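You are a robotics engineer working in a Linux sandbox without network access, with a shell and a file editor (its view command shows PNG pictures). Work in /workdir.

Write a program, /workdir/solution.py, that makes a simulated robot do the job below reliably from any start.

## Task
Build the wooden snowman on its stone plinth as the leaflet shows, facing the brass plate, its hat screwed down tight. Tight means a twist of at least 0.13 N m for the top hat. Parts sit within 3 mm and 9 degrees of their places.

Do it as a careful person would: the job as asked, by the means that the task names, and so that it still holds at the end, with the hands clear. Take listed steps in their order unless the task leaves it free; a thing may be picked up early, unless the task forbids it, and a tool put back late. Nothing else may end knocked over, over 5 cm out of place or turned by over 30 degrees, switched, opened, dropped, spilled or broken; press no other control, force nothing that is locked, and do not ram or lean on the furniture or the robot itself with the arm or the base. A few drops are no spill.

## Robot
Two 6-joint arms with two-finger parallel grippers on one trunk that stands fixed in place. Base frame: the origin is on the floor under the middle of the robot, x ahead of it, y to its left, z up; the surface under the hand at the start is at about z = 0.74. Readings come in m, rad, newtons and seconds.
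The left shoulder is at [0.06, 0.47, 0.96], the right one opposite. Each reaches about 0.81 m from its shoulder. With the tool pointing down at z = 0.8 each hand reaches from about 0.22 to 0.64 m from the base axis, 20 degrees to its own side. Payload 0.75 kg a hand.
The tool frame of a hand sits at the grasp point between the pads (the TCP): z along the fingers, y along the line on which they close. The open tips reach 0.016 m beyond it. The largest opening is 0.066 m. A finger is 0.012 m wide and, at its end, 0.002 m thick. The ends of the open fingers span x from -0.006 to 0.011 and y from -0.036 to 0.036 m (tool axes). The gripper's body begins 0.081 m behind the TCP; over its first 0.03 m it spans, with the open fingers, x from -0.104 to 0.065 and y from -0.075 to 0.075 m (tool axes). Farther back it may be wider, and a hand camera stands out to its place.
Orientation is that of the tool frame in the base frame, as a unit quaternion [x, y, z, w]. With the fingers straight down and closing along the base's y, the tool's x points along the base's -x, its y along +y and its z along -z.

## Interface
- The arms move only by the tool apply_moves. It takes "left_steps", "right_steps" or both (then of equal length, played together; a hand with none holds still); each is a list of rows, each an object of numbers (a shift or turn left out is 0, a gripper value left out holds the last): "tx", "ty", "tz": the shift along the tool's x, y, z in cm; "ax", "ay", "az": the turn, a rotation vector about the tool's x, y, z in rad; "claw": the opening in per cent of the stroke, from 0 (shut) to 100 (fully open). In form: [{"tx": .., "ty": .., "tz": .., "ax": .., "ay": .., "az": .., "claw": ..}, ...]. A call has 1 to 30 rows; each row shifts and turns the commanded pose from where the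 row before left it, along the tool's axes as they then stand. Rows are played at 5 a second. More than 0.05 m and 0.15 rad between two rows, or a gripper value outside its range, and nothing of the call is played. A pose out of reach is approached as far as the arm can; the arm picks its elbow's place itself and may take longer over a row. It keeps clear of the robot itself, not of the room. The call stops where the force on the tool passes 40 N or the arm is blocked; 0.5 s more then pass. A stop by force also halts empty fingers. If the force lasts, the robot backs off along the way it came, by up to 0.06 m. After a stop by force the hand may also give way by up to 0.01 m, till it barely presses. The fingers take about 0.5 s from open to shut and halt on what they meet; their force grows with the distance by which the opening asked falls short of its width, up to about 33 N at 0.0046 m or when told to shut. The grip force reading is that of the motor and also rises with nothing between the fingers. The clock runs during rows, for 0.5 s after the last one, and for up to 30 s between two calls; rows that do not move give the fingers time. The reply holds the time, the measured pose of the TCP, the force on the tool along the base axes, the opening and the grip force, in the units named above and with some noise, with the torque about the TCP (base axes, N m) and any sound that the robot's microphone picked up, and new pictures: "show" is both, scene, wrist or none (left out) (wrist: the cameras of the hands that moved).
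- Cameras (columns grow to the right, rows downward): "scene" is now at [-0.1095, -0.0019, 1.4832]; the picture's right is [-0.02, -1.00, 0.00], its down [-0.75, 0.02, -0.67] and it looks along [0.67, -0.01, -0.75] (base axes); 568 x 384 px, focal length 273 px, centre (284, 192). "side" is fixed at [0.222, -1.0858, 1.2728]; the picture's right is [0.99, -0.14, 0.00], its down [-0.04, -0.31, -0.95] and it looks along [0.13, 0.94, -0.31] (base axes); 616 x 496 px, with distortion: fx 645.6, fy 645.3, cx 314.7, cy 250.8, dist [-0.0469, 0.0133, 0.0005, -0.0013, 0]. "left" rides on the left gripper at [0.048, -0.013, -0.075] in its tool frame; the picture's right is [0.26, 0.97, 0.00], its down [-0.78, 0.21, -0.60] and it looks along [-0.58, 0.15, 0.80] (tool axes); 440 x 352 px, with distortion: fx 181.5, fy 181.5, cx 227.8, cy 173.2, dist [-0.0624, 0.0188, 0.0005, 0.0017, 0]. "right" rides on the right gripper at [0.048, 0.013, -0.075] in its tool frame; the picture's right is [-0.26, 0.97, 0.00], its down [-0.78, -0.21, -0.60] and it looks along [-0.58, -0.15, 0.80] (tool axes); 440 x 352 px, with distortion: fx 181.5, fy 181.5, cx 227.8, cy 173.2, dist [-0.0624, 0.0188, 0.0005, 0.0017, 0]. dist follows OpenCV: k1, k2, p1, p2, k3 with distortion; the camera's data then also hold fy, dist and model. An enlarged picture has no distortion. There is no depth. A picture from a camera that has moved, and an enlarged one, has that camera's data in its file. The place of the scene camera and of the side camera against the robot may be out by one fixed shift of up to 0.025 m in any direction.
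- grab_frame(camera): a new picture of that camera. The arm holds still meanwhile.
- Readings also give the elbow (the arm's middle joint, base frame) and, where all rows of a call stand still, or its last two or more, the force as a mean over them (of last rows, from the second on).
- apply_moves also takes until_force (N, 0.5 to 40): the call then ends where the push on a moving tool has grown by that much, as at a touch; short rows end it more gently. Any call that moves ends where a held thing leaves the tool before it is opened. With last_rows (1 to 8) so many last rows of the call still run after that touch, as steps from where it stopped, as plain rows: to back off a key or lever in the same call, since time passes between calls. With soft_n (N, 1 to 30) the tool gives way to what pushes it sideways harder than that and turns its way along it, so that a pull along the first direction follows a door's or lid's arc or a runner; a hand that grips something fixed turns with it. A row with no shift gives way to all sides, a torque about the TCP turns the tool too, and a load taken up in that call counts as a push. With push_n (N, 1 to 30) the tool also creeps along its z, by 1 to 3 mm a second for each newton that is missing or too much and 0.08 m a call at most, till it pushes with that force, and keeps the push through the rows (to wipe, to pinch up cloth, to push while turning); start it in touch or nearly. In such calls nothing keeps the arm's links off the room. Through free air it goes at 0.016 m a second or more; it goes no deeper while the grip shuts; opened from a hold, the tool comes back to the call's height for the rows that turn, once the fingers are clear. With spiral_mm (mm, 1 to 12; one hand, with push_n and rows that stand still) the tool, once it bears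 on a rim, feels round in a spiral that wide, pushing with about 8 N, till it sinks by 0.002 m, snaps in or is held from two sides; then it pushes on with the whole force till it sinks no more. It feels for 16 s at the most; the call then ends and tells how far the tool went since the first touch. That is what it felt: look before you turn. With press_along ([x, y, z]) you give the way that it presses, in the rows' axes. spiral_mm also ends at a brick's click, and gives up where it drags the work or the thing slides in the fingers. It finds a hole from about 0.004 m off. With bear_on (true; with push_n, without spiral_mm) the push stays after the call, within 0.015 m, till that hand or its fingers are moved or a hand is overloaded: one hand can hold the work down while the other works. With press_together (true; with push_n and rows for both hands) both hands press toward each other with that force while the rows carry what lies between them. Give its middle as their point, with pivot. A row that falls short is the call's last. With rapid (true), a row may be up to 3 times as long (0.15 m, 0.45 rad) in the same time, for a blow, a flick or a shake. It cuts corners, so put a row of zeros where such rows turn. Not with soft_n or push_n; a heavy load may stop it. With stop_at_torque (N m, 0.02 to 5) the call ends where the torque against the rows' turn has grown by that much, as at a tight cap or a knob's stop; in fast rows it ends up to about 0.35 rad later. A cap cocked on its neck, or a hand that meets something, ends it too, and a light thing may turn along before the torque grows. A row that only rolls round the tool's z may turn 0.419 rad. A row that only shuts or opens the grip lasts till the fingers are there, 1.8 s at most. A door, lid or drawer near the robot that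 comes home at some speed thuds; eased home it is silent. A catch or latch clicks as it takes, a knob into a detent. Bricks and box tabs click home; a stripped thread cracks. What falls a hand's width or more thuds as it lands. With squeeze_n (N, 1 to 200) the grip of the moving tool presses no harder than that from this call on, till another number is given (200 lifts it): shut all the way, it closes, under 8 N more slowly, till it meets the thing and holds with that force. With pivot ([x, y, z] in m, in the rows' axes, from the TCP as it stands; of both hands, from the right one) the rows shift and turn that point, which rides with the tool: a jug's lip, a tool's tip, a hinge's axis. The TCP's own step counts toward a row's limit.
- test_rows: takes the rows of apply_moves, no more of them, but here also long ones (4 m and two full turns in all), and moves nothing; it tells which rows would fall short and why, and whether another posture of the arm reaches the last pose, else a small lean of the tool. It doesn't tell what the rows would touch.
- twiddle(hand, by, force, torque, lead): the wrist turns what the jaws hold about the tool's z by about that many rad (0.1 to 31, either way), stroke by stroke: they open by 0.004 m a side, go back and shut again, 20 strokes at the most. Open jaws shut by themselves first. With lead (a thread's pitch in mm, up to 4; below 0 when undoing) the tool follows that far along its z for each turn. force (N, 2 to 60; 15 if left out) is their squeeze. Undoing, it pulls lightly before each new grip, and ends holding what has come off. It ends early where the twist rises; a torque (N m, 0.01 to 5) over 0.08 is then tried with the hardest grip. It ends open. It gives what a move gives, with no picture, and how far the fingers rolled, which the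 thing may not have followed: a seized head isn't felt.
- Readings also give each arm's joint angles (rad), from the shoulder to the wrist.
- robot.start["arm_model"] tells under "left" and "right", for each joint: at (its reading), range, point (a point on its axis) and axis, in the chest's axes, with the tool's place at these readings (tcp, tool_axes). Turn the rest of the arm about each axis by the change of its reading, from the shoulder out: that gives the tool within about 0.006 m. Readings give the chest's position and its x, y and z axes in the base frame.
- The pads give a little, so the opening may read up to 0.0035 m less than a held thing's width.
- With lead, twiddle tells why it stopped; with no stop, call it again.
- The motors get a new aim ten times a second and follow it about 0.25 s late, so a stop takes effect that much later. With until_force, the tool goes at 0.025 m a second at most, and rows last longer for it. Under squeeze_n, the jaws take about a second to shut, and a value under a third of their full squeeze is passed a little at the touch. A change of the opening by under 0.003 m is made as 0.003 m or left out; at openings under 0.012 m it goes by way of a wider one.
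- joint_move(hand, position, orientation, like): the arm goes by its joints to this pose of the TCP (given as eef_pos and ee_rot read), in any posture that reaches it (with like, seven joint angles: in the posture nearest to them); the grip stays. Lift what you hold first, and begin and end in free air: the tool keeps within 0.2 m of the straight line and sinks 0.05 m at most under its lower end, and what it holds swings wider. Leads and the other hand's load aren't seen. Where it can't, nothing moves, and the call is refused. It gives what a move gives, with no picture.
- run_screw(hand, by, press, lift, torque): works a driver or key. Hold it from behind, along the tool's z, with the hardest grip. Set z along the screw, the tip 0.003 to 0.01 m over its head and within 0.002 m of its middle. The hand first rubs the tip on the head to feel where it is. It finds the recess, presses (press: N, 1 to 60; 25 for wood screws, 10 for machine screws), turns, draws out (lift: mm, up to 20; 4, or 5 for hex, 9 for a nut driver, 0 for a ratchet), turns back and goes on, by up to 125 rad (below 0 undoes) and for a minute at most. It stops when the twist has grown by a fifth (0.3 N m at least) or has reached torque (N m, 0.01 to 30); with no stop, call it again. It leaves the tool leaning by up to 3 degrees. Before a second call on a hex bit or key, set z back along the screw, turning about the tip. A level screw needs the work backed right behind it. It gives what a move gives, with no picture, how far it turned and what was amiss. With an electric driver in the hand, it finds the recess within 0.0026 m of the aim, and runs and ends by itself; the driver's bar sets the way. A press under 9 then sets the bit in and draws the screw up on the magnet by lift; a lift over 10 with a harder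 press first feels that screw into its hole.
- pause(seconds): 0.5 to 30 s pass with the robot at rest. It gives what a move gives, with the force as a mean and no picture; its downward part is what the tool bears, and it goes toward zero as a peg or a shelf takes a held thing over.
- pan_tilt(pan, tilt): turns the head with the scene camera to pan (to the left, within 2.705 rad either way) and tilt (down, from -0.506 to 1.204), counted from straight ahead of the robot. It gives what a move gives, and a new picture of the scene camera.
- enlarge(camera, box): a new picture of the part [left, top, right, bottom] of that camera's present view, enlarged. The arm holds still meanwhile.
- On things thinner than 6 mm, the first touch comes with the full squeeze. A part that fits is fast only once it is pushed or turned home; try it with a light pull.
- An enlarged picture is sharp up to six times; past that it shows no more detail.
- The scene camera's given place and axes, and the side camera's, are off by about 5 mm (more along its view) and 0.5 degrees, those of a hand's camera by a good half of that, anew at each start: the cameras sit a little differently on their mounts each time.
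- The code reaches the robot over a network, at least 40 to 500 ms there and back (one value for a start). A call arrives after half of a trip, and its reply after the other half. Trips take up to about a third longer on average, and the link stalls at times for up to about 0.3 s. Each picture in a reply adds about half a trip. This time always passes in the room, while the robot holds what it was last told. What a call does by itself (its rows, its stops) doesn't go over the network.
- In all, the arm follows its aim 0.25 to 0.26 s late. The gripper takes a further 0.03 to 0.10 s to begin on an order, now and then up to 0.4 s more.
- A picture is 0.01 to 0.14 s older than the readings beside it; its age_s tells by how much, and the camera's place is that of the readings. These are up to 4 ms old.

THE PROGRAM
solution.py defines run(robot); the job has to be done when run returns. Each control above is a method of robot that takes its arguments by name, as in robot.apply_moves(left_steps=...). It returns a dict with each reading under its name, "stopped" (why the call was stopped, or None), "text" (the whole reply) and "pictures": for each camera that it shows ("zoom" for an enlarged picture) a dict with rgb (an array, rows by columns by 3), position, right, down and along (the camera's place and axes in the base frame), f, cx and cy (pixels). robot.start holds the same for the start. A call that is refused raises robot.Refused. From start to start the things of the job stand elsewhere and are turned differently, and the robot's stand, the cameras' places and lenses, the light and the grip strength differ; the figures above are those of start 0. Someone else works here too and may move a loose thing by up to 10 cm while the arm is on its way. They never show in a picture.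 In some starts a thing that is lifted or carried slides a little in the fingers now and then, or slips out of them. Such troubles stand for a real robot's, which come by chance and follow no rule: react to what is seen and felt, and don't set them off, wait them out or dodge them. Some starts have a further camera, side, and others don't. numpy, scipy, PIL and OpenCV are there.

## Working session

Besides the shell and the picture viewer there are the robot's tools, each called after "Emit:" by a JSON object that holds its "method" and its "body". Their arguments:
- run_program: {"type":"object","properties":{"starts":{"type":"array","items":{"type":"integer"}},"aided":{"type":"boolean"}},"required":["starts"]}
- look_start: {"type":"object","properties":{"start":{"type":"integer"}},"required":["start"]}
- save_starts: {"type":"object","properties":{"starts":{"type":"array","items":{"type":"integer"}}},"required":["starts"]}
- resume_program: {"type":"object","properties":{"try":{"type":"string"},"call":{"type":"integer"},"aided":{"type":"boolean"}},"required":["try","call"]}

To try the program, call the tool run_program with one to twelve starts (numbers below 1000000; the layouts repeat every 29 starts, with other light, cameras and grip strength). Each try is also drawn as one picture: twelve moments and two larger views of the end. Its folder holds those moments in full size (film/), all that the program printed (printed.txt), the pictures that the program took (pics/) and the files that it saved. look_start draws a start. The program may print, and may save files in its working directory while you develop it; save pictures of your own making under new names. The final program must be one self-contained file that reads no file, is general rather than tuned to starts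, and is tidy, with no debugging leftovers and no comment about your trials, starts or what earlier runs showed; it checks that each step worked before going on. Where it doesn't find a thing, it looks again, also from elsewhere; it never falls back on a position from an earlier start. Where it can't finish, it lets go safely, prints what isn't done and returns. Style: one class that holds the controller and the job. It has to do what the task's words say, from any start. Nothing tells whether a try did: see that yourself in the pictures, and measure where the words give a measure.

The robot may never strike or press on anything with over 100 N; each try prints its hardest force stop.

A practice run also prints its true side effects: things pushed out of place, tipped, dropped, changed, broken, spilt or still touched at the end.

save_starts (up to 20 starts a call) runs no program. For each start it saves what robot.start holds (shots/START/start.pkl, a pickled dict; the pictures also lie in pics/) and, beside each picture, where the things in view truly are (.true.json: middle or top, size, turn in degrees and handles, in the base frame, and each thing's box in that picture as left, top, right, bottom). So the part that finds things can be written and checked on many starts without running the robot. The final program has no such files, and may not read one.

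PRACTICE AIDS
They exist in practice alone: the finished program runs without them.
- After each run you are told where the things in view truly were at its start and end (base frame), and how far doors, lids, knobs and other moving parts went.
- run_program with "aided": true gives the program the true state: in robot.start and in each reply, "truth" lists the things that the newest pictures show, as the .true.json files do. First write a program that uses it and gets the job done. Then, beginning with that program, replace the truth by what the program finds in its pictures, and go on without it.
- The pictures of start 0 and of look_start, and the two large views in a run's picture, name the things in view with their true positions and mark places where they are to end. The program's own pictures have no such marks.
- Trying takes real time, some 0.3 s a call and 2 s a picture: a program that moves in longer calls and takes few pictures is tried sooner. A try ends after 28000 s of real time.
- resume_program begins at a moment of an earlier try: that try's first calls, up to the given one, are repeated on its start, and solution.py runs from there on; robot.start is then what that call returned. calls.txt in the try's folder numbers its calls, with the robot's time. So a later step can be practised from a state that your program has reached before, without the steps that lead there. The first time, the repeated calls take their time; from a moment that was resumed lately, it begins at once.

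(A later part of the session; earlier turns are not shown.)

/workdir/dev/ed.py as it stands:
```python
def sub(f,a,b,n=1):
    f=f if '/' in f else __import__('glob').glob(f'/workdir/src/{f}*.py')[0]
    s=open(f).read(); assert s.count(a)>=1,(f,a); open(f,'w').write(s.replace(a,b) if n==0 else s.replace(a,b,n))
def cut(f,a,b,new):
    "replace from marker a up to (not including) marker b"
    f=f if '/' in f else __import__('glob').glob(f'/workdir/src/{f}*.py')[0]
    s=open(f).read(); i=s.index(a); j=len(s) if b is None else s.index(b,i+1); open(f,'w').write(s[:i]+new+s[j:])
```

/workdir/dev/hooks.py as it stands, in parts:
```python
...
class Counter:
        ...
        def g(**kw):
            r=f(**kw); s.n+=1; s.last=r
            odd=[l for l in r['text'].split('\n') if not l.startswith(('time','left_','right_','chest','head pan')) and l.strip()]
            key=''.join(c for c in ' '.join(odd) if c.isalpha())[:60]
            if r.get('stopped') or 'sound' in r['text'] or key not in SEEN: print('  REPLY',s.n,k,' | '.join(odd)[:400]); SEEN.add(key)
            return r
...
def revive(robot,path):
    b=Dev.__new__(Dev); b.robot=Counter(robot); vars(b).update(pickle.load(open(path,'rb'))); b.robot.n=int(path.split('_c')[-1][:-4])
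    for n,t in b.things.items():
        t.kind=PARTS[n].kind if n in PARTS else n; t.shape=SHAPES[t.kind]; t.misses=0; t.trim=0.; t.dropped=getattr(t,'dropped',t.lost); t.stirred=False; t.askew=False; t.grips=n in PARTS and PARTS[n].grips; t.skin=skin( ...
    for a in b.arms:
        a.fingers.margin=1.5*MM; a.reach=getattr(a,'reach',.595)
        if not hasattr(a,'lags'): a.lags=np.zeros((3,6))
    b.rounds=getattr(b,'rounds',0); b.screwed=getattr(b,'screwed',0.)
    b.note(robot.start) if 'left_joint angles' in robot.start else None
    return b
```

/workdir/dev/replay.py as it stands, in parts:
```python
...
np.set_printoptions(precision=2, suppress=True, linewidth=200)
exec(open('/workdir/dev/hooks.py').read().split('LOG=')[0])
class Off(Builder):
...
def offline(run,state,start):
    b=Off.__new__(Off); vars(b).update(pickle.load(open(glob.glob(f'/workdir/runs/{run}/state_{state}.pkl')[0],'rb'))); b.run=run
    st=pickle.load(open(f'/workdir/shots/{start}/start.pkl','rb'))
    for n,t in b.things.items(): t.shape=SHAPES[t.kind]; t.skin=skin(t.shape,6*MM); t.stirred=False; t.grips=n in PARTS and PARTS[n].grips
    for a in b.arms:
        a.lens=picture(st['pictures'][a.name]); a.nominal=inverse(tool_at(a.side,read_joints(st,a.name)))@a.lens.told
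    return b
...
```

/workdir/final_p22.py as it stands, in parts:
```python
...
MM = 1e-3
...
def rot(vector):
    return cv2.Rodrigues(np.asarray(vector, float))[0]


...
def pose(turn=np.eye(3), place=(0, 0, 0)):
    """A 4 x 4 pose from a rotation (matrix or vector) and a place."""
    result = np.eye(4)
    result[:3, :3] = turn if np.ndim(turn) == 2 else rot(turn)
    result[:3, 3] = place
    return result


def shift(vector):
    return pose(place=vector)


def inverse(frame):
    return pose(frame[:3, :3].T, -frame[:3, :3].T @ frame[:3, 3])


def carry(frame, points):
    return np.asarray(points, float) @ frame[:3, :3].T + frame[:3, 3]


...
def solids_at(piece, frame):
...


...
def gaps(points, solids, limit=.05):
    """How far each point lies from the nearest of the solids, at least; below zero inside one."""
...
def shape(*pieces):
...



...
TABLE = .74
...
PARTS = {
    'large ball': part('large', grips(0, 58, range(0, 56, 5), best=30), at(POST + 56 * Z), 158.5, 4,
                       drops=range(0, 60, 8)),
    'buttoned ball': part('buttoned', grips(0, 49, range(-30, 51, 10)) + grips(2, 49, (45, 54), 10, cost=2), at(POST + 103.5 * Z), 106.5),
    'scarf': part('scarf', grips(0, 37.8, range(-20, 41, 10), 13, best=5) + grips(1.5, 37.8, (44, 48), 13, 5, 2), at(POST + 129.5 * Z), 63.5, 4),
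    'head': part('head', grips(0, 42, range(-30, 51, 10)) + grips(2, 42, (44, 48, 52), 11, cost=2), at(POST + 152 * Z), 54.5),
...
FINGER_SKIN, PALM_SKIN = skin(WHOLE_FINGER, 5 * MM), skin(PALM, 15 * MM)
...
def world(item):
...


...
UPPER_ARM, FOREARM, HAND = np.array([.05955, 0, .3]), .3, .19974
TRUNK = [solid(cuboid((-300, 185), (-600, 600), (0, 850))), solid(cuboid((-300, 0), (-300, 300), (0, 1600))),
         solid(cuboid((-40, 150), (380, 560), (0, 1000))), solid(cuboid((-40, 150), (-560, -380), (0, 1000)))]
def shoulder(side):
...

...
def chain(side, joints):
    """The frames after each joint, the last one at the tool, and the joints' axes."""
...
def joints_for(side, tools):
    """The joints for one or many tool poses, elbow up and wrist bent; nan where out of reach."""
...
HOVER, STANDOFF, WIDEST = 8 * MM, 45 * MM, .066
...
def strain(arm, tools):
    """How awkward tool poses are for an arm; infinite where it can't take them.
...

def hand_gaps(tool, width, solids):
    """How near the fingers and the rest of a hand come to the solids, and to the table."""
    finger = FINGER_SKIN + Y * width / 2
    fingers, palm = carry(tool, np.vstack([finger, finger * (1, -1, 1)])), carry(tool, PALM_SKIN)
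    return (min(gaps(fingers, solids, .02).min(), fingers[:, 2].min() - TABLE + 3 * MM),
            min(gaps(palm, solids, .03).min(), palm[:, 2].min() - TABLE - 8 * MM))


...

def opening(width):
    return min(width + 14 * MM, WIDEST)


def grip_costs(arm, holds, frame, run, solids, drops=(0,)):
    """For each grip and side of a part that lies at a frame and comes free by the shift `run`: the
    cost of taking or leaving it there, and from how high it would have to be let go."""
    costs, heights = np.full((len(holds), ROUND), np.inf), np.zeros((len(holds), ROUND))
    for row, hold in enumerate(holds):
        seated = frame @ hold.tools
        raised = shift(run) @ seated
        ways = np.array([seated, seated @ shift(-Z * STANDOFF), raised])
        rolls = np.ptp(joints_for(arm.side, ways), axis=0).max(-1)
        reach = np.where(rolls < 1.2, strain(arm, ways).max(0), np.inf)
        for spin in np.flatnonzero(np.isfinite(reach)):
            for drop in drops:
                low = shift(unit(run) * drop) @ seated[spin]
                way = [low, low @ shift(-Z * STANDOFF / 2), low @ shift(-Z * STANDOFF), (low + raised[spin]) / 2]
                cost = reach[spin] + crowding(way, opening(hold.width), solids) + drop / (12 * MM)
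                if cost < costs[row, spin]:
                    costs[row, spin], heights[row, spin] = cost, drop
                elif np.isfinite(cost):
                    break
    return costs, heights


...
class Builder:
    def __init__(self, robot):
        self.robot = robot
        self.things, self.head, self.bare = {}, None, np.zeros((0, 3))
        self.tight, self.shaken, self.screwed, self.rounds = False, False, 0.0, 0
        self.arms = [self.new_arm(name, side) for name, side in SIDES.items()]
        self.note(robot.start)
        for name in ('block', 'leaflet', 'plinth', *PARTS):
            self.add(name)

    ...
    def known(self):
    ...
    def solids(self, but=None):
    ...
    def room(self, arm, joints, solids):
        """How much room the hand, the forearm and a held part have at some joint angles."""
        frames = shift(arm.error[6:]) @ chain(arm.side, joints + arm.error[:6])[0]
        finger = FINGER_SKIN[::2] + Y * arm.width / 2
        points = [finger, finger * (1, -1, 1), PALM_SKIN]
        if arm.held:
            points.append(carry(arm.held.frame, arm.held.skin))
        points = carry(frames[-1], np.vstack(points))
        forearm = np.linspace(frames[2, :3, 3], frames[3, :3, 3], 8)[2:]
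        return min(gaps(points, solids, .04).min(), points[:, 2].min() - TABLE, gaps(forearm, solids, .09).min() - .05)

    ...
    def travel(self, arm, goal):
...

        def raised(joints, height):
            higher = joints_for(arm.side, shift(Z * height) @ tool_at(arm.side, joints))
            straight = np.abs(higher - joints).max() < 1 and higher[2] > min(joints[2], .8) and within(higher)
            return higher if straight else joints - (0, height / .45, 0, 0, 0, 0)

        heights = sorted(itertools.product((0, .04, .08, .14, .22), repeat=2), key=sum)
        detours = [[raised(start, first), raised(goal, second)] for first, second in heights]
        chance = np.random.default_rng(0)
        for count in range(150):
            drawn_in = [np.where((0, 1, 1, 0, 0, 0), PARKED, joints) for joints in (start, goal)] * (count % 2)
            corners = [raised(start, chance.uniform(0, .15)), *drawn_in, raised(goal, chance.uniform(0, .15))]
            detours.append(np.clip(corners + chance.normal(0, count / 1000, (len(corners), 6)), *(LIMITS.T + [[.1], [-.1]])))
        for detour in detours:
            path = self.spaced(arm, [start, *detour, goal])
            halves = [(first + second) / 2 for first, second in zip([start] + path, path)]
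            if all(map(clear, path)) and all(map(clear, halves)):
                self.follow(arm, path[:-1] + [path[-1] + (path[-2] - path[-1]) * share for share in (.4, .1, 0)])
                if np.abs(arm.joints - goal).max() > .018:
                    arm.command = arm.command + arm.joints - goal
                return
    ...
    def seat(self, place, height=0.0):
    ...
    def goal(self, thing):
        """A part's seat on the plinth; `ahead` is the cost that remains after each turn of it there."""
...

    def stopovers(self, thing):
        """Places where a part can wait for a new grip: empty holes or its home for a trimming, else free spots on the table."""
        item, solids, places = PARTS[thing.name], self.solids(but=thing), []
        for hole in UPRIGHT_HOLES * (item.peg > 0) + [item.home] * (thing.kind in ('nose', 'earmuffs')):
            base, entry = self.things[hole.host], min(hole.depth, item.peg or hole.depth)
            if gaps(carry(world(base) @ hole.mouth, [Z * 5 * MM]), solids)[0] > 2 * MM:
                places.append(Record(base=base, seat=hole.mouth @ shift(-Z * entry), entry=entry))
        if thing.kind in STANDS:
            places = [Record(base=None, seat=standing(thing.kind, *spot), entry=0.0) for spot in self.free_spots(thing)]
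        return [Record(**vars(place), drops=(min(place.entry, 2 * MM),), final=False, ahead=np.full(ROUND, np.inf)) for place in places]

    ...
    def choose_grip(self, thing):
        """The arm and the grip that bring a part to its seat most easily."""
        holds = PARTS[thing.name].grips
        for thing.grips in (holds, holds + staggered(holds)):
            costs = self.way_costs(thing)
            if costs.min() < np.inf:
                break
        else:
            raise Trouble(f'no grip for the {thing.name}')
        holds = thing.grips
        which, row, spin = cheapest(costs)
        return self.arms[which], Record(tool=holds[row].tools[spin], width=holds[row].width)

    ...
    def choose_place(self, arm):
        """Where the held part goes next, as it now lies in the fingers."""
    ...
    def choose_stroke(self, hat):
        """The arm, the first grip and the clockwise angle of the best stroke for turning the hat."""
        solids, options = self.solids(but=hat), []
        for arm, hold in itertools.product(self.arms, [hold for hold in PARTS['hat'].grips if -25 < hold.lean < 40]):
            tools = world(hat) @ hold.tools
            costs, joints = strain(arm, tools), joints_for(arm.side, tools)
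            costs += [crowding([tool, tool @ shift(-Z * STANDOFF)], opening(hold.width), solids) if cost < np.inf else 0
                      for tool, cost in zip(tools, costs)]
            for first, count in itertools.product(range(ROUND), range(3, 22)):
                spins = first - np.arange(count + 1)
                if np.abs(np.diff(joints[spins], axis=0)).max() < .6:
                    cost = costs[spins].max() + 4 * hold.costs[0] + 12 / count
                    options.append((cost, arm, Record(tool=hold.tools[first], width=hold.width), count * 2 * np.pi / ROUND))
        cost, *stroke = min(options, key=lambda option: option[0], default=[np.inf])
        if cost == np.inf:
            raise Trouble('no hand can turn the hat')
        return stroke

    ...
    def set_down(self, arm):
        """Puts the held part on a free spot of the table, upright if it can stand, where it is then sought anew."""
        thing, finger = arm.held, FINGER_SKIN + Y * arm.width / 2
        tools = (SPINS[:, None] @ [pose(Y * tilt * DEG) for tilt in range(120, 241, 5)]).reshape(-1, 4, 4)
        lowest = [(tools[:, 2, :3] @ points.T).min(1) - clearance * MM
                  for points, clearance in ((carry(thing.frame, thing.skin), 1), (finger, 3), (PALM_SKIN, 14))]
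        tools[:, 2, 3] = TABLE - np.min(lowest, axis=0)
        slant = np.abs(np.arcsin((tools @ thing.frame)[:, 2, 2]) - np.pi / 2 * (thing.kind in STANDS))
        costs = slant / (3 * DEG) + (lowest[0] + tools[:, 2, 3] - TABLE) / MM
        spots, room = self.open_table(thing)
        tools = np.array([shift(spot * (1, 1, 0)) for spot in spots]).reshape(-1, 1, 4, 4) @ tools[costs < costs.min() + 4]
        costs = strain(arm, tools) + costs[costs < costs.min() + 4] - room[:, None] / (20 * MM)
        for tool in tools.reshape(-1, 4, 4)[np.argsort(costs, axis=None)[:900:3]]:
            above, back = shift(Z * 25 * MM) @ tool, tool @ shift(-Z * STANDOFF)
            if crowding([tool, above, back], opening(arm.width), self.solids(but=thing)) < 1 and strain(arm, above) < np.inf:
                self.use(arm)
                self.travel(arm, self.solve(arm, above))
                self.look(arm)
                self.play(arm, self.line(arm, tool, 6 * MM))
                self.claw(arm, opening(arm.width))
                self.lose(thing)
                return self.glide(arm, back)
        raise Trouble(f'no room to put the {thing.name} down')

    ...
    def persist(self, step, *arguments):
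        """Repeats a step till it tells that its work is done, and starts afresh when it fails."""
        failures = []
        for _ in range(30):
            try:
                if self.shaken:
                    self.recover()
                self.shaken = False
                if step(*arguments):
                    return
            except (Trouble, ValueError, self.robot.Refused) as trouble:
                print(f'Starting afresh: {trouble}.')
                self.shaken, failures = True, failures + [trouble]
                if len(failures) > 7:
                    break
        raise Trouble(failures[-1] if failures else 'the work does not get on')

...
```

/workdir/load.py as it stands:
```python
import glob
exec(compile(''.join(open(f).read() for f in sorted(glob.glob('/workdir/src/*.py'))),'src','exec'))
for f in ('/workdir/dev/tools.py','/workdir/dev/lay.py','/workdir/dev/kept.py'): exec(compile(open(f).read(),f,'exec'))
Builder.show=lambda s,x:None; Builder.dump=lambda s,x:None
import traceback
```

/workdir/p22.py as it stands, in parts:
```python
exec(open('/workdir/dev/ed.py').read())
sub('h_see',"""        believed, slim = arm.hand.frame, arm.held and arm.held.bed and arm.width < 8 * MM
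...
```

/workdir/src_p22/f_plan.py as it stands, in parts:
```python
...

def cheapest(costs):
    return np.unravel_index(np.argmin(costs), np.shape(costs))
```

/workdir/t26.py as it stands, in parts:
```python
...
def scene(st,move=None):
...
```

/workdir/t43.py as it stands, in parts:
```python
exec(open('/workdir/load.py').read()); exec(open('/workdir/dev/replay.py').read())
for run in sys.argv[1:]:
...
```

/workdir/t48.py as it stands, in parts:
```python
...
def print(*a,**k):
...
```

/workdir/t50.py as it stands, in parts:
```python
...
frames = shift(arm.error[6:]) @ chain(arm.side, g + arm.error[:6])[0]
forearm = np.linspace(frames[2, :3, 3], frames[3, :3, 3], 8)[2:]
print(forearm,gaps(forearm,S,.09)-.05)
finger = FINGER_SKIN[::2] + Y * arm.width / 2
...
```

```bash
cd /workdir; awk '/broom does not go in/{p=1} p' runs/048_start58/log.txt | grep -v -e "joints off" -e '^$' | cut -c1-150 | head -70; cd runs/048_start58/ov; python3 /workdir/mont.py 2 800 296.jpg 300.jpg 307.jpg 312.jpg
```

```text
Starting afresh: the broom does not go in.
  [364 c911] block:335/0.98 leafle:211/0.81 plinth:271/0.97 [ 0.   -0.03 -0.01 -0.24  0.03  0.04]
PLACE 0 14 0.18745397494225138
  [365 c913] plinth:128/0.98 largeb:43/0.93 button:29/0.79 tree:55/0.89 broom:110/0.75 [ 0.   -0.03 -0.01 -0.24  0.03  0.04]
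      refind broom 51.6 57.6 [ 0.28 -0.94  0.65  0.21 -0.53] False
  [366 c915] plinth:189/0.90 largeb:33/0.94 tree:38/0.95 broom:101/0.82 [-0.04 -0.1  -0.08 -0.15 -0.14 -0.08]
  [367 c916] plinth:189/0.90 largeb:33/0.94 tree:39/0.92 broom:102/0.81 [-0.02  0.07  0.01  0.6   0.05  0.1 ]
TIP 1.4
  [368 c918] plinth:198/0.90 largeb:29/0.93 tree:38/0.89 broom:106/0.85 [-0.    0.02  0.01  0.16  0.06  0.06]
steer 22.0 [-0.33 -0.48 -0.05  1.45 -0.83 20.7 ] [0. 0.] 60.8
  [369 c920] plinth:196/0.92 largeb:30/0.87 tree:35/0.91 broom:103/0.83 [ 0.03  0.01 -0.01 -0.26 -0.23 -0.12]
steer 21.0 [-0.11 -0.03 -0.03 -0.2  -0.42 20.87] [0. 0.] 60.9
  [370 c922] plinth:206/0.88 largeb:27/0.78 hat:10/0.90 tree:34/0.91 broom:106/0.88 [ 0.03 -0.03  0.   -0.4  -0.1  -0.13]
steer 18.1 [-0.19 -0.09  0.04  0.32 -0.92 18.62] [0. 0.] 60.9
  [371 c924] plinth:200/0.89 largeb:28/0.79 tree:38/0.95 broom:104/0.80 [-0.03  0.03  0.    0.2   0.18  0.12]
steer 15.8 [-0.01  0.4  -0.03 -2.03  1.06 17.99] [0. 0.] 60.9
  [372 c926] plinth:188/0.91 largeb:35/0.97 tree:44/0.91 broom:104/0.89 [ 0.    0.01  0.01  0.1  -0.04 -0.02]
TIP 1.4
MEND [-0.52]
  [373 c928] plinth:196/0.89 largeb:30/0.93 tree:44/0.89 broom:103/0.91 [-0.01  0.01  0.01  0.19 -0.03  0.1 ]
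steer 22.0 [ 0.19 -0.01  0.26  0.86  0.15 22.27] [0.52 0.06] 60.8
  [374 c930] plinth:201/0.92 largeb:30/0.87 tree:37/0.89 broom:103/0.83 [-0.01  0.01  0.   -0.04  0.07  0.  ]
steer 21.0 [-0.13  0.04  0.06  0.08 -0.39 19.98] [0.52 0.06] 60.9
  [375 c932] plinth:206/0.88 largeb:30/0.70 hat:9/0.89 tree:34/0.94 broom:103/0.81 [ 0.01  0.   -0.   -0.12 -0.07  0.  ]
steer 17.2 [-0.01  0.22 -0.18 -0.77  0.6  18.35] [0.52 0.06] 60.9
  [376 c934] plinth:194/0.88 largeb:28/0.82 hat:11/0.91 tree:36/0.94 broom:105/0.85 [ 0.01  0.01  0.02 -0.01 -0.02 -0.12]
steer 15.5 [ 0.1   0.17 -0.03 -0.82  0.55 18.39] [0.52 0.06] 60.9
  [377 c936] plinth:181/0.93 largeb:38/0.95 tree:44/0.91 broom:102/0.83 [-0.02  0.01 -0.01 -0.04  0.06  0.  ]
TIP 1.4
MEND [-0.52 -1.1 ]
      refind broom 67.8 68.0 [ 0.12 -0.45  0.23  0.06 -0.21] False
  [378 c938] plinth:195/0.90 largeb:32/0.78 tree:41/0.95 broom:110/0.85 [-0.02  0.    0.    0.1   0.12  0.13]
steer 22.0 [ 0.22 -0.32  0.01 -0.71  0.68 21.78] [1.9  0.22] 60.8
  [379 c940] plinth:194/0.90 largeb:30/0.73 nose:9/1.00 tree:39/0.90 broom:104/0.82 [ 0.01  0.01  0.01  0.06 -0.08 -0.07]
steer 21.0 [ 0.01 -0.03  0.01 -0.69 -0.43 21.21] [1.9  0.22] 60.9
  [380 c942] plinth:189/0.88 largeb:32/0.75 tree:38/0.95 broom:105/0.83 [ 0.01 -0.01 -0.02 -0.24 -0.06 -0.09]
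steer 20.5 [ 0.21  0.18  0.13  0.19  0.52 20.92] [1.9  0.22] 60.8
  [381 c944] plinth:205/0.89 largeb:29/0.86 tree:37/0.89 broom:106/0.88 [-0.02  0.01 -0.    0.06  0.12  0.09]
steer 18.1 [ 0.36 -0.03 -0.19 -0.35  1.34 19.25] [1.9  0.22] 60.8
  [382 c946] plinth:203/0.88 largeb:27/0.93 tree:36/0.94 broom:106/0.84 [ 0.01  0.01  0.01  0.08 -0.12 -0.06]
steer 16.4 [ 0.35  0.16 -0.15 -1.07  1.39 18.3 ] [1.9  0.22] 60.8
  [383 c948] plinth:183/0.93 largeb:36/0.92 tree:41/0.90 broom:109/0.87 [ 0.01  0.    0.01  0.06 -0.05 -0.04]
TIP 1.1
MEND [-0.52 -1.1  -0.96]
      refind broom 68.0 68.4 [ 0.12 -0.54  0.52  0.11 -0.2 ] True
  [384 c950] plinth:195/0.89 largeb:32/0.94 tree:41/0.93 broom:109/0.88 [-0.02 -0.   -0.03 -0.17  0.14  0.15]
steer 22.0 [ 0.42 -0.38 -0.14 -1.38  2.36 22.27] [-0.14 -0.02] 61.0
  [385 c952] plinth:193/0.90 largeb:28/0.82 tree:37/0.89 broom:107/0.87 [ 0.1  -0.03 -0.02 -0.39 -0.62 -0.29]
steer 21.0 [-0.13 -0.02 -0.01  0.67 -1.49 19.  ] [-0.14 -0.02] 60.9
  [386 c954] plinth:194/0.93 largeb:30/0.87 tree:37/0.95 broom:109/0.89 [-0.09  0.03  0.02  0.4   0.58  0.21]
steer 20.5 [-0.19  0.04  0.11 -0.02 -0.9  20.96] [-0.14 -0.02] 60.8
  [387 c956] plinth:196/0.91 largeb:29/0.83 tree:35/0.94 broom:109/0.91 [-0.01  0.01  0.    0.12  0.08 -0.03]
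steer 20.0 [ 0.15  0.06  0.08 -0.24  0.33 20.6 ] [-0.14 -0.02] 60.9
  [388 c958] plinth:203/0.89 largeb:31/0.77 tree:38/0.89 broom:109/0.85 [ 0.   -0.    0.01 -0.1  -0.01  0.08]
steer 17.8 [ 0.26  0.1  -0.   -0.46  0.98 19.03] [-0.14 -0.02] 60.8
  [389 c960] plinth:203/0.89 largeb:31/0.81 hat:10/0.90 tree:42/0.95 broom:100/0.83 [-0.01  0.01  0.    0.07  0.05 -0.04]
steer 16.2 [ 0.04  0.11 -0.08 -0.49  0.33 17.28] [-0.14 -0.02] 60.8
  [390 c962] plinth:207/0.90 largeb:29/0.86 hat:10/0.90 tree:37/0.95 broom:98/0.85 [ 0.   -0.   -0.   -0.04 -0.01 -0.06]
steer 14.5 [-0.01  0.24 -0.16 -1.04  0.38 16.25] [-0.14 -0.02] 60.8
  [391 c964] plinth:210/0.90 largeb:28/0.79 hat:9/1.00 tree:38/0.89 broom:100/0.88 [ 0.    0.01  0.01  0.06 -0.05  0.03]
steer 13.4 [ 0.11  0.06 -0.04 -0.58 -0.18 14.18] [-0.14 -0.02] 60.9
  [392 c966] plinth:208/0.89 largeb:27/0.59 nose:9/0.56 hat:9/1.00 tree:37/0.95 broom:102/0.82 [ 0.   -0.    0.01  0.01 -0.04  0.02]
steer 11.4 [ 0.04 -0.01  0.1  -0.35 -0.22 12.16] [-0.14 -0.02] 60.8
  [393 c969] plinth:220/0.95 largeb:24/0.67 hat:13/0.77 tree:37/0.81 broom:99/0.94 [-0.02  0.    0.01  0.3   0.11  0.14]
steer 4.3 [-0.28 -0.12 -0.03 -0.    0.01  4.86] [0. 0.] 60.9
  [394 c971] plinth:230/0.94 largeb:26/0.65 hat:14/0.71 tree:34/0.94 broom:99/0.88 [ 0.02 -0.01  0.01 -0.17 -0.18 -0.08]
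steer 1.0 [-0.58 -0.17 -0.15 -0.01  0.04  1.7 ] [0. 0.] 61.0
  [395 c974] plinth:307/0.93 largeb:32/0.88 button:34/0.88 head:19/0.84 nose:21/0.90 leftar:26/0.77 earmuf:19/1.00 tree:40/0.93 broom:132/0.91 [ 0.03 
left [ 1.88  0.28  0.04 -0.   -0.    0.19]
MISFIT broom [ 1.88  0.28  0.   -0.   -0.    0.19]
```

View /workdir/m.png

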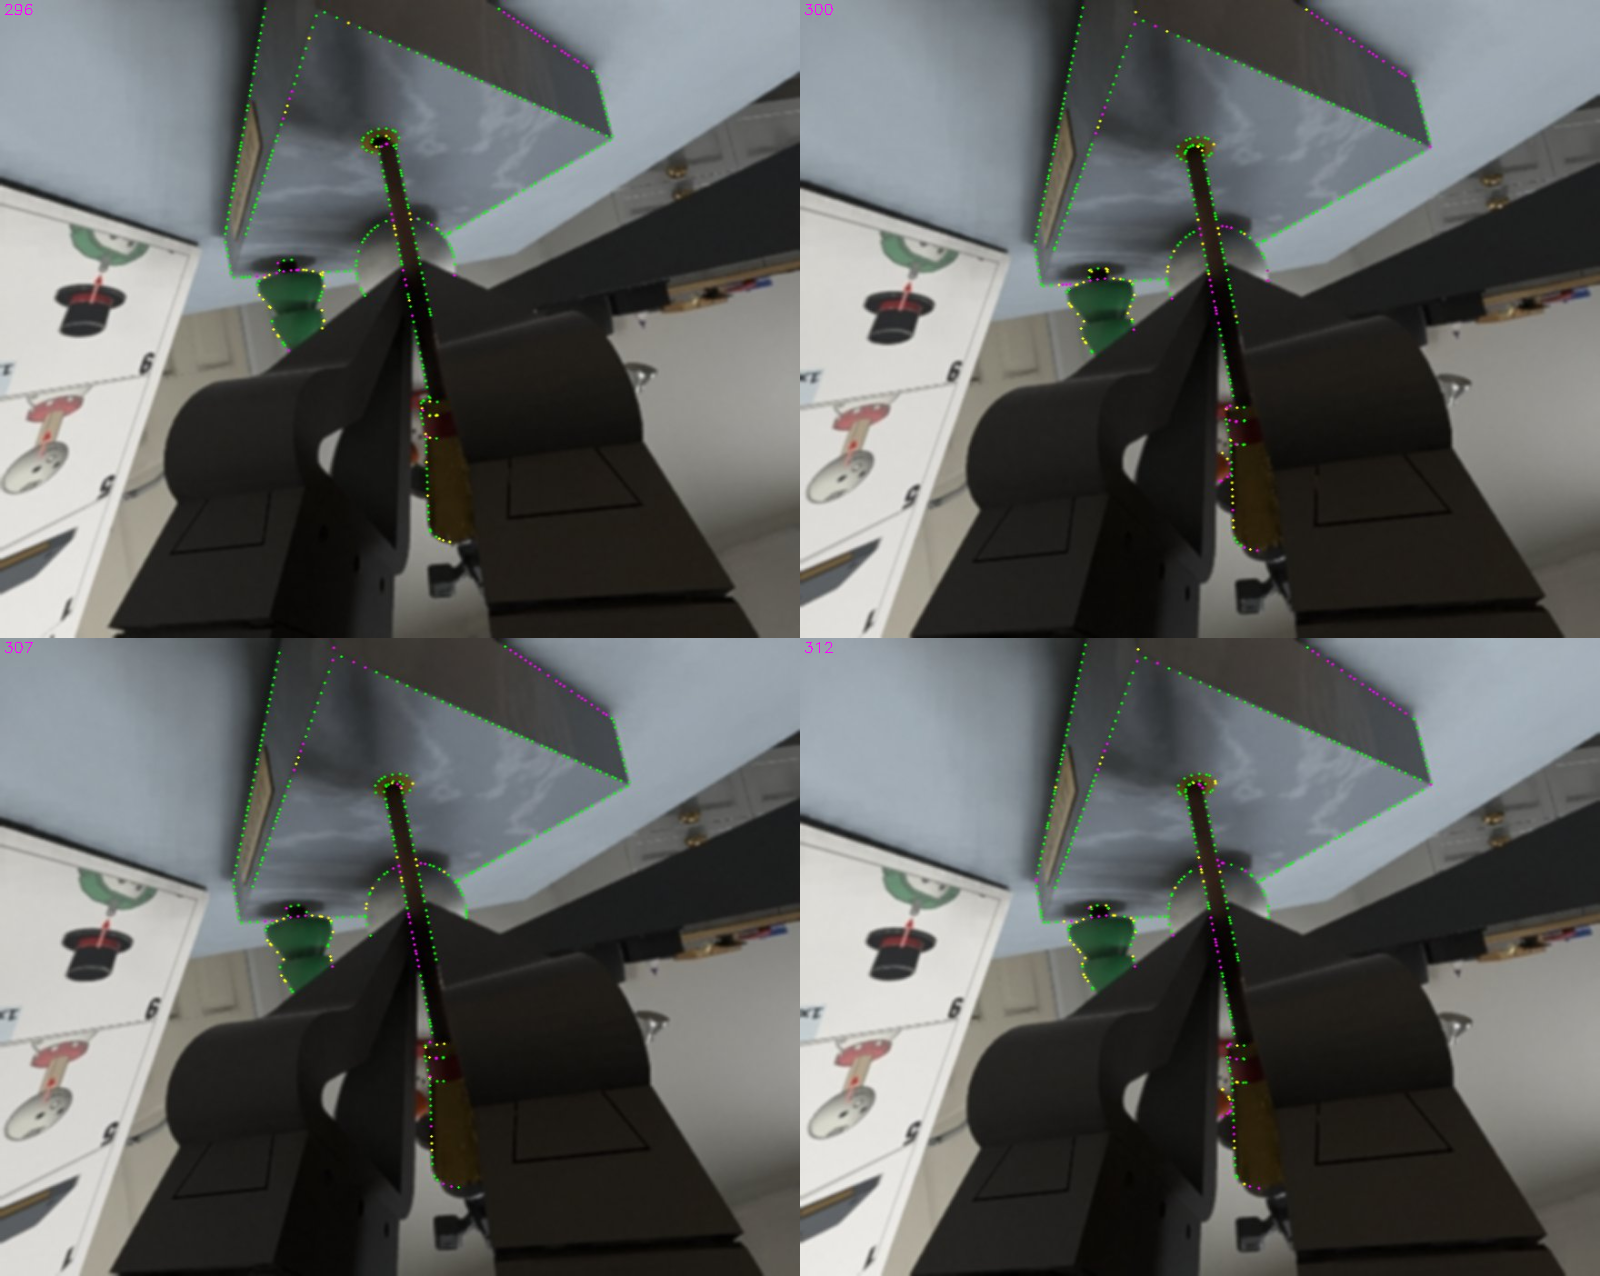

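```bash
cd /workdir; cat t28.py; cat dev/ed.py; grep -n "def gaps" -A16 src/*.py; grep -n "PALM_SKIN\b" src/b_shapes.py src/c_parts.py
```

```text
exec(open('t27.py').read().split('for st,name')[0])
import builtins
def print(*a):
    global LAST; LAST=a
for st in eval(sys.argv[1]):
    b=scene(st,eval(sys.argv[2]) if len(sys.argv)>2 else None); t0=time.time(); out=[]
    for n in list(PARTS)[:9]:
        for t in b.known():
            m=t.name in PARTS and t.parent is None and b.choose_mover(t)
            if m:
                b.choose_grip(m); p=min(m.places,key=lambda p:p.ahead.min()); out.append(f'[{m.name} for {t.name} {LAST[2]:.1f} {p.seat[:2,3]}]'); m.frame=p.seat; m.parent=p.base; m.bed=p.entry; m.sake=None
        t=b.things[n]
        if not t.lost:
            try: b.choose_grip(t); out.append(f'{LAST[2]:.1f}{LAST[3][0]}{LAST[4]:.0f}')
            except Trouble as e: out.append('NONE')
        g=b.goal(t); t.lost=False; t.parent=g.base; t.frame=g.seat; t.bed=g.entry
    builtins.print(st,*out,[round(float(b.way_costs(b.things[n]).min()),1) for n in ('tree','broom')],round(time.time()-t0),flush=True)
def sub(f,a,b,n=1):
    f=f if '/' in f else __import__('glob').glob(f'/workdir/src/{f}*.py')[0]
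    s=open(f).read(); assert s.count(a)>=1,(f,a); open(f,'w').write(s.replace(a,b) if n==0 else s.replace(a,b,n))
def cut(f,a,b,new):
    "replace from marker a up to (not including) marker b"
    f=f if '/' in f else __import__('glob').glob(f'/workdir/src/{f}*.py')[0]
    s=open(f).read(); i=s.index(a); j=len(s) if b is None else s.index(b,i+1); open(f,'w').write(s[:i]+new+s[j:])
src/b_shapes.py:162:def gaps(points, solids, limit=.05):
src/b_shapes.py-163-    """How far each point lies from the nearest of the solids, at least; below zero inside one."""
src/b_shapes.py-164-    result = np.full(len(points), limit)
src/b_shapes.py-165-    low, high = points.min(0), points.max(0)
src/b_shapes.py-166-    for item in solids:
src/b_shapes.py-167-        if np.linalg.norm(item.middle - np.clip(item.middle, low, high)) < item.radius + limit:
src/b_shapes.py-168-            near = np.flatnonzero(((points - item.middle) ** 2).sum(1) < (item.radius + limit) ** 2)
src/b_shapes.py-169-            result[near] = np.minimum(result[near], (points[near] @ item.planes[:, :3].T + item.planes[:, 3]).max(1))
src/b_shapes.py-170-    return result
src/b_shapes.py-171-
src/b_shapes.py-172-
src/b_shapes.py-173-def shape(*pieces):
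src/b_shapes.py-174-    edges = np.vstack([piece.edges for piece in pieces])
src/b_shapes.py-175-    return Record(edges=edges, solids=[s for piece in pieces for s in piece.solids])
src/b_shapes.py-176-
src/c_parts.py:168:FINGER_SKIN, PALM_SKIN = skin(WHOLE_FINGER, 5 * MM), skin(PALM, 15 * MM)
```

```bash
cd /workdir; python3 t28.py "range(0,10)" > o1.txt 2>&1 & 
cd /workdir; python3 t28.py "range(10,20)" > o2.txt 2>&1; wait; cat o1.txt o2.txt > before.txt; cat before.txt
cat > p23.py <<'E'
exec(open('/workdir/dev/ed.py').read())
cut('f_','def hand_gaps','def opening','''def forearm_gap(side, tool, solids):
    """How near the forearm comes to the solids with the hand at a pose."""
    waist, lean = joints_for(side, tool)[:2]
    elbow = shoulder(side) + rot(-Z * side * waist) @ rot(Y * lean) @ UPPER_ARM
    return gaps(np.linspace(elbow, carry(tool, -Z * HAND), 8)[2:], solids, .09).min() - .05


def crowding(arm, tools, width, solids):
    """The cost of an arm's nearness to other things and the table in some poses; infinite where it would touch."""
    finger, worst = FINGER_SKIN + Y * width / 2, 0.0
    for tool in tools:
        tips, back = carry(tool, np.vstack([finger, finger * (1, -1, 1)])), carry(tool, PALM_SKIN)
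        fingers = min(gaps(tips, solids, .02).min(), tips[:, 2].min() - TABLE + 3 * MM)
        palm = min(gaps(back, solids, .03).min(), back[:, 2].min() - TABLE - 8 * MM, forearm_gap(arm.side, tool, solids) + 5 * MM)
        if fingers < 1 * MM or palm < 7 * MM:
            return np.inf
        worst = max(worst, (max(8 * MM - fingers, 0) / (5 * MM)) ** 2 + (max(22 * MM - palm, 0) / (10 * MM)) ** 2)
    return worst


''')
sub('f_','crowding(way,','crowding(arm, way,')
sub('i_','crowding([tool,','crowding(arm, [tool,')
sub('j_','''if crowding([tool, above, back], opening(arm.width), self.solids(but=thing)) < 1 and strain(arm, above) < np.inf:''',
'''way = np.array([tool, above, back])
            if strain(arm, way).max() < np.inf and crowding(arm, way, opening(arm.width), self.solids(but=thing)) < 1:''')
E
python3 p23.py; python3 t50.py 2>&1 | head -9
python3 t28.py "range(0,10)" > o1.txt 2>&1 & 
cd /workdir; python3 t28.py "range(10,20)" > o2.txt 2>&1; wait; cat o1.txt o2.txt > after.txt; cat after.txt
```

```text
0 2.6l50 0.6l40 1.3l10 0.1l20 3.8r80 6.8r30 0.0r30 2.1r40 0.7l20 [6.9, 0.2] 52
1 4.4r30 1.0r30 6.7l44 5.1l10 4.1r90 0.0r20 2.7r60 1.5r30 3.5r40 [0.2, 6.9] 64
2 2.6l50 0.5l30 0.8l10 0.0l20 4.3r90 0.4r30 0.3l30 2.3r50 0.6l15 [0.3, 1.0] 48
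3 2.6l50 0.6l30 0.8l0 0.0l20 4.2r90 0.0r20 1.4l30 2.5r20 0.9l20 [0.3, 5.0] 54
4 3.3r55 5.6l20 3.7r40 1.4l40 4.4r90 0.0r20 1.8r60 1.5r30 1.4r25 [0.2, 1.1] 53
5 2.6l50 0.5l30 0.9l10 1.5l20 9.9r90 0.4r30 0.3l30 2.7r50 0.5l5 [0.3, 0.6] 40
6 2.6l50 0.6l30 0.6l0 0.1l20 4.2r90 0.2r10 1.1l30 1.9r40 0.4l5 [0.2, 1.0] 50
7 2.6l50 0.6l30 1.3l10 2.5l20 2.8r80 0.2r20 5.7r30 2.1r50 4.8l44 [0.2, 1.3] 33
8 4.2l35 0.6l40 1.6l20 0.2l30 2.7r80 0.1r20 6.0r30 1.6r20 1.0l25 [0.2, 1.8] 42
9 2.6l50 0.5l30 0.6l0 0.0l10 5.1r80 0.2r30 0.4l30 2.4r50 0.9l20 [0.2, 0.6] 39
10 3.1l50 0.5l30 0.6l0 0.0l10 4.2r90 0.0r20 1.1l30 1.8r30 0.5l10 [0.3, 1.2] 58
11 [hat for hat 12.4 [0.26 0.  ]] 2.7l50 0.6l30 1.6l20 0.4l30 4.2r90 0.1r20 1.4l40 1.8r50 1.1l25 [0.2, 2.8] 67
12 2.6l50 0.5l30 0.5l0 0.4l20 4.6l90 6.9r20 0.8r30 6.9r20 0.4l5 [2.6, 1.0] 56
13 3.5l55 1.2l40 2.9l30 0.9l40 3.4r80 0.0r30 1.7r60 1.5r30 2.9l35 [0.2, 7.6] 49
14 2.6l50 0.5l30 1.1l10 0.3l20 4.9l90 0.1r20 7.0l30 1.8r30 0.7l15 [1.1, 1.1] 48
15 2.6l50 1.0l40 1.6l20 4.4l50 4.4r90 0.1r20 0.9l30 1.8r40 3.7r40 [0.2, 3.4] 29
16 2.8l55 1.2l40 1.3l10 0.1l20 4.9r80 7.6r20 0.0r20 2.4r30 0.7l15 [0.4, 0.4] 49
17 2.6l50 0.7l30 1.4l20 0.3l30 4.1r80 6.7r30 0.0r30 2.8r60 0.8l20 [1.6, 0.2] 42
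18 2.7l50 6.8l40 2.2l20 0.3l30 2.3r70 0.0r20 6.4r40 1.3r20 1.1l25 [0.2, 1.0] 44
19 2.6l50 0.5l30 0.8l10 0.2l20 4.6r90 0.2r30 0.4l30 2.1r50 0.5l10 [0.2, 1.5] 52
PLAN large ball 3.8368001889511527 left 55.00000000000001 0.058
[[-0.52  0.42  0.74  0.49]
 [ 0.24  0.91 -0.35  0.1 ]
 [-0.82  0.   -0.57  0.8 ]
 [ 0.    0.    0.    1.  ]] [ 0.83  0.68  1.84 -2.33  0.41  2.56] [0.68 0.68 1.2  0.11 0.96 2.68]
room start 0.039999999999999994 goal 0.015463236228935043
[[0.26 0.26 1.09]
 [0.27 0.24 1.05]
 [0.29 0.23 1.02]
Still running in the background as job /tmp/bash_jobs.1000/4a0d0a3755d1 (pid 11471).
```

```bash
cd /workdir; diff <(sed 's/ [0-9]*$//' before.txt) <(sed 's/ [0-9]*$//' after.txt); awk '{print $NF}' after.txt | tr '\n' ' '
```

```text
2c2
< 1 4.4r30 1.0r30 6.7l44 5.1l10 4.1r90 0.0r20 2.7r60 1.5r30 3.5r40 [0.2, 6.9]
---
> 1 4.4r30 1.0r30 6.7l44 5.1l10 4.1r90 0.0r20 2.7r60 1.5r30 4.1r44 [0.2, 6.9]
4,7c4,7
< 3 2.6l50 0.6l30 0.8l0 0.0l20 4.2r90 0.0r20 1.4l30 2.5r20 0.9l20 [0.3, 5.0]
< 4 3.3r55 5.6l20 3.7r40 1.4l40 4.4r90 0.0r20 1.8r60 1.5r30 1.4r25 [0.2, 1.1]
< 5 2.6l50 0.5l30 0.9l10 1.5l20 9.9r90 0.4r30 0.3l30 2.7r50 0.5l5 [0.3, 0.6]
< 6 2.6l50 0.6l30 0.6l0 0.1l20 4.2r90 0.2r10 1.1l30 1.9r40 0.4l5 [0.2, 1.0]
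---
> 3 2.6l50 0.6l30 0.8l0 0.0l20 4.2r90 0.0r20 1.4l30 2.5r20 0.9l20 [0.3, 8.5]
> 4 3.3r55 6.0l20 3.7r40 1.4l40 4.4r90 0.0r20 1.8r60 1.5r30 1.4r25 [0.2, 1.1]
> 5 2.6l50 0.5l30 0.9l10 3.5l10 9.9r90 0.4r30 0.3l30 2.7r50 0.5l5 [0.3, 0.6]
> 6 2.6l50 0.6l30 0.6l0 0.1l20 4.2r90 0.2r10 1.1l30 1.9r40 0.4l5 [0.2, 3.1]
11,12c11,12
< 10 3.1l50 0.5l30 0.6l0 0.0l10 4.2r90 0.0r20 1.1l30 1.8r30 0.5l10 [0.3, 1.2]
< 11 [hat for hat 12.4 [0.26 0.  ]] 2.7l50 0.6l30 1.6l20 0.4l30 4.2r90 0.1r20 1.4l40 1.8r50 1.1l25 [0.2, 2.8]
---
> 10 3.1l50 0.5l30 0.6l0 0.0l10 4.2r90 0.0r20 1.1l30 1.8r30 0.5l10 [0.3, 6.8]
> 11 [hat for hat 12.4 [0.26 0.  ]] 2.7l50 0.6l30 1.6l20 0.4l30 4.2r90 0.1r20 1.4l40 1.8r50 1.1l20 [0.2, 2.8]
15c15
< 14 2.6l50 0.5l30 1.1l10 0.3l20 4.9l90 0.1r20 7.0l30 1.8r30 0.7l15 [1.1, 1.1]
---
> 14 2.7l50 0.5l30 1.1l10 0.3l20 4.9l90 0.1r20 7.0l30 1.8r30 0.7l15 [1.1, 1.1]
18c18
< 17 2.6l50 0.7l30 1.4l20 0.3l30 4.1r80 6.7r30 0.0r30 2.8r60 0.8l20 [1.6, 0.2]
---
> 17 2.6l50 0.7l30 1.4l20 0.3l30 4.1r80 6.8r30 0.0r30 2.8r60 0.8l20 [1.6, 0.2]
64 77 60 65 67 53 68 46 60 54 79 83 70 59 61 38 67 58 64 68 
```

```bash
cd /workdir; cat > t51.py <<'E'
exec(open('t27.py').read().split('for st,name')[0])
real=forearm_gap
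for st in (3,6,10):
    b=scene(st,None)
    for n in list(PARTS)[:9]:
        t=b.things[n]; g=b.goal(t); t.lost=False; t.parent=g.base; t.frame=g.seat; t.bed=g.entry
    forearm_gap=lambda *a:.04
    t=b.things['broom']; arm,grip=b.choose_grip(t)
    tool=world(t)@grip.tool
    def rep(tool):
        return [min((round(float(real(arm.side,x,solids_at(o.shape,world(o)))),3),o.name) for o in b.known() if o is not t)+(round(float(real(arm.side,x,TRUNK)),3),) for x in (tool,tool@shift(-Z*STANDOFF))]
    print(st,rep(tool))
    b.hold; t2=inverse(grip.tool); arm.held=t; arm.width=grip.width; t.parent=arm.hand; t.frame=t2
    p=b.choose_place(arm); print(rep(b.seat(p)@grip.tool))
E
python3 t51.py
```

```text
PLAN broom 5.047002553002747 left 59.99999999999999 0.0058
3 [(-0.029, 'hat', 0.04), (-0.018, 'earmuffs', 0.04)]
PLACE 0 20 0.16666666666666666
[(0.04, 'block', 0.04), (0.04, 'block', 0.04)]
PLAN broom 0.951317290982846 left 59.99999999999999 0.0058
6 [(0.0, 'earmuffs', 0.04), (0.039, 'plinth', 0.04)]
PLACE 0 0 0.16666666666666666
[(0.04, 'block', 0.04), (0.04, 'block', 0.04)]
PLAN broom 1.2113922177961416 left 59.99999999999999 0.0058
10 [(0.001, 'earmuffs', 0.04), (0.04, 'block', 0.04)]
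PLACE 0 0 0.16666666666666666
[(0.04, 'block', 0.04), (0.04, 'block', 0.04)]
```

```bash
cd /workdir; cat > p24.py <<'E'
exec(open('/workdir/dev/ed.py').read())
cut('f_','def forearm_gap','def crowding','''def forearm_gap(frames, solids):
    """How near the forearm comes to the solids, given the frames of an arm's chain."""
    return gaps(np.linspace(frames[2, :3, 3], frames[3, :3, 3], 8)[2:], solids, .085).min() - .045


''')
sub('f_','''        palm = min(gaps(back, solids, .03).min(), back[:, 2].min() - TABLE - 8 * MM, forearm_gap(arm.side, tool, solids) + 5 * MM)
        if fingers < 1 * MM or palm < 7 * MM:
''','''        palm = min(gaps(back, solids, .03).min(), back[:, 2].min() - TABLE - 8 * MM)
        if fingers >= 1 * MM and palm >= 7 * MM:
            palm = min(palm, forearm_gap(chain(arm.side, joints_for(arm.side, tool))[0], solids) + 5 * MM)
        if fingers < 1 * MM or palm < 7 * MM:
''')
sub('g_','''        forearm = np.linspace(frames[2, :3, 3], frames[3, :3, 3], 8)[2:]
''','')
sub('g_','gaps(forearm, solids, .09).min() - .05)','forearm_gap(frames, solids))')
sub('g_','''self.screwed, self.rounds = False, False, 0.0, 0
''','''self.screwed, self.rounds = False, False, 0.0, 0
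        self.chance, self.failures = np.random.default_rng(0), 0
''')
sub('g_','''        chance = np.random.default_rng(0)
''','')
sub('g_','chance.uniform','self.chance.uniform',0)
sub('g_','+ chance.normal','+ self.chance.normal')
sub('f_','''

def cheapest(costs):
    return np.unravel_index(np.argmin(costs), np.shape(costs))
''','')
sub('i_','''    def stopovers(self''','''    def cheapest(self, costs):
        """The index of the least cost; the more often a step has failed, the likelier that of another low one."""
        whims = self.chance.gumbel(size=np.shape(costs)) * max(self.failures - 2, 0) / 2
        return np.unravel_index(np.argmin(costs - whims), np.shape(costs))

    def stopovers(self''')
sub('i_','= cheapest(','= self.cheapest(',0)
sub('j_','= cheapest(','= self.cheapest(',0)
sub('k_','''            try:
                if self.shaken:''','''            self.failures = len(failures)
            try:
                if self.shaken:''')
sub('/workdir/dev/hooks.py',"b.rounds=getattr","b.chance=np.random.default_rng(0); b.failures=0; b.rounds=getattr")
sub('/workdir/dev/replay.py',"b.run=run\n    st=","b.run=run; b.chance=np.random.default_rng(0); b.failures=0\n    st=")
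E
python3 p24.py; grep -n "cheapest" src/*.py | cut -c1-120; python3 t50.py 2>&1 | head -6; cat t27.py | head -20; tail -c 300 src/f_plan.py
```

```text
src/i_plan.py:70:    def cheapest(self, costs):
src/i_plan.py:166:        which, row, spin = self.cheapest(costs)
src/i_plan.py:182:                which, turn = self.cheapest(costs)
src/j_hands.py:216:        which, row, spin = self.cheapest(costs)
PLAN large ball 3.8368001889511527 left 55.00000000000001 0.058
[[-0.52  0.42  0.74  0.49]
 [ 0.24  0.91 -0.35  0.1 ]
 [-0.82  0.   -0.57  0.8 ]
 [ 0.    0.    0.    1.  ]] [ 0.83  0.68  1.84 -2.33  0.41  2.56] [0.68 0.68 1.2  0.11 0.96 2.68]
room start 0.04 goal 0.015463236228935043
__name__='x'; exec(open('t26.py').read()); del print
def upto(st,name,move=None):
    b=scene(st,move)
    for n in PARTS:
        t=b.things[n]
        if n==name: return b,t
        g=b.goal(t); t.lost=False; t.parent=g.base; t.frame=g.seat; t.bed=g.entry
for st,name in ((1,'broom'),(13,'broom'),(7,'hat')):
    b,t=upto(st,name); holds=PARTS[name].grips; solids=b.solids(but=t); g=b.goal(t)
    print(st,name,world(t)[:3,3],b.seat(g)[:3,3],heading(b.things['plinth'].frame)/DEG)
    for arm in b.arms:
        run=world(t)[:3,2]*(t.bed+HOVER)
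        print(arm.name,'take ',grip_costs(arm.side,holds,world(t),run,solids)[0].min(1))
        print(arm.name,'leave',b.leave_costs(arm,holds,g,solids)[0].min(1))
        print(arm.name,'reach',np.array([strain(arm.side,b.seat(g)@h.tools).min() for h in holds]))
, spin] = cost, drop
                elif np.isfinite(cost):
                    break
    return costs, heights


def turnings(costs):
    """Grip costs for each turn of the part about its axis: turns x grips x sides."""
    return np.array([np.roll(costs, -turn, axis=1) for turn in range(ROUND)])
```

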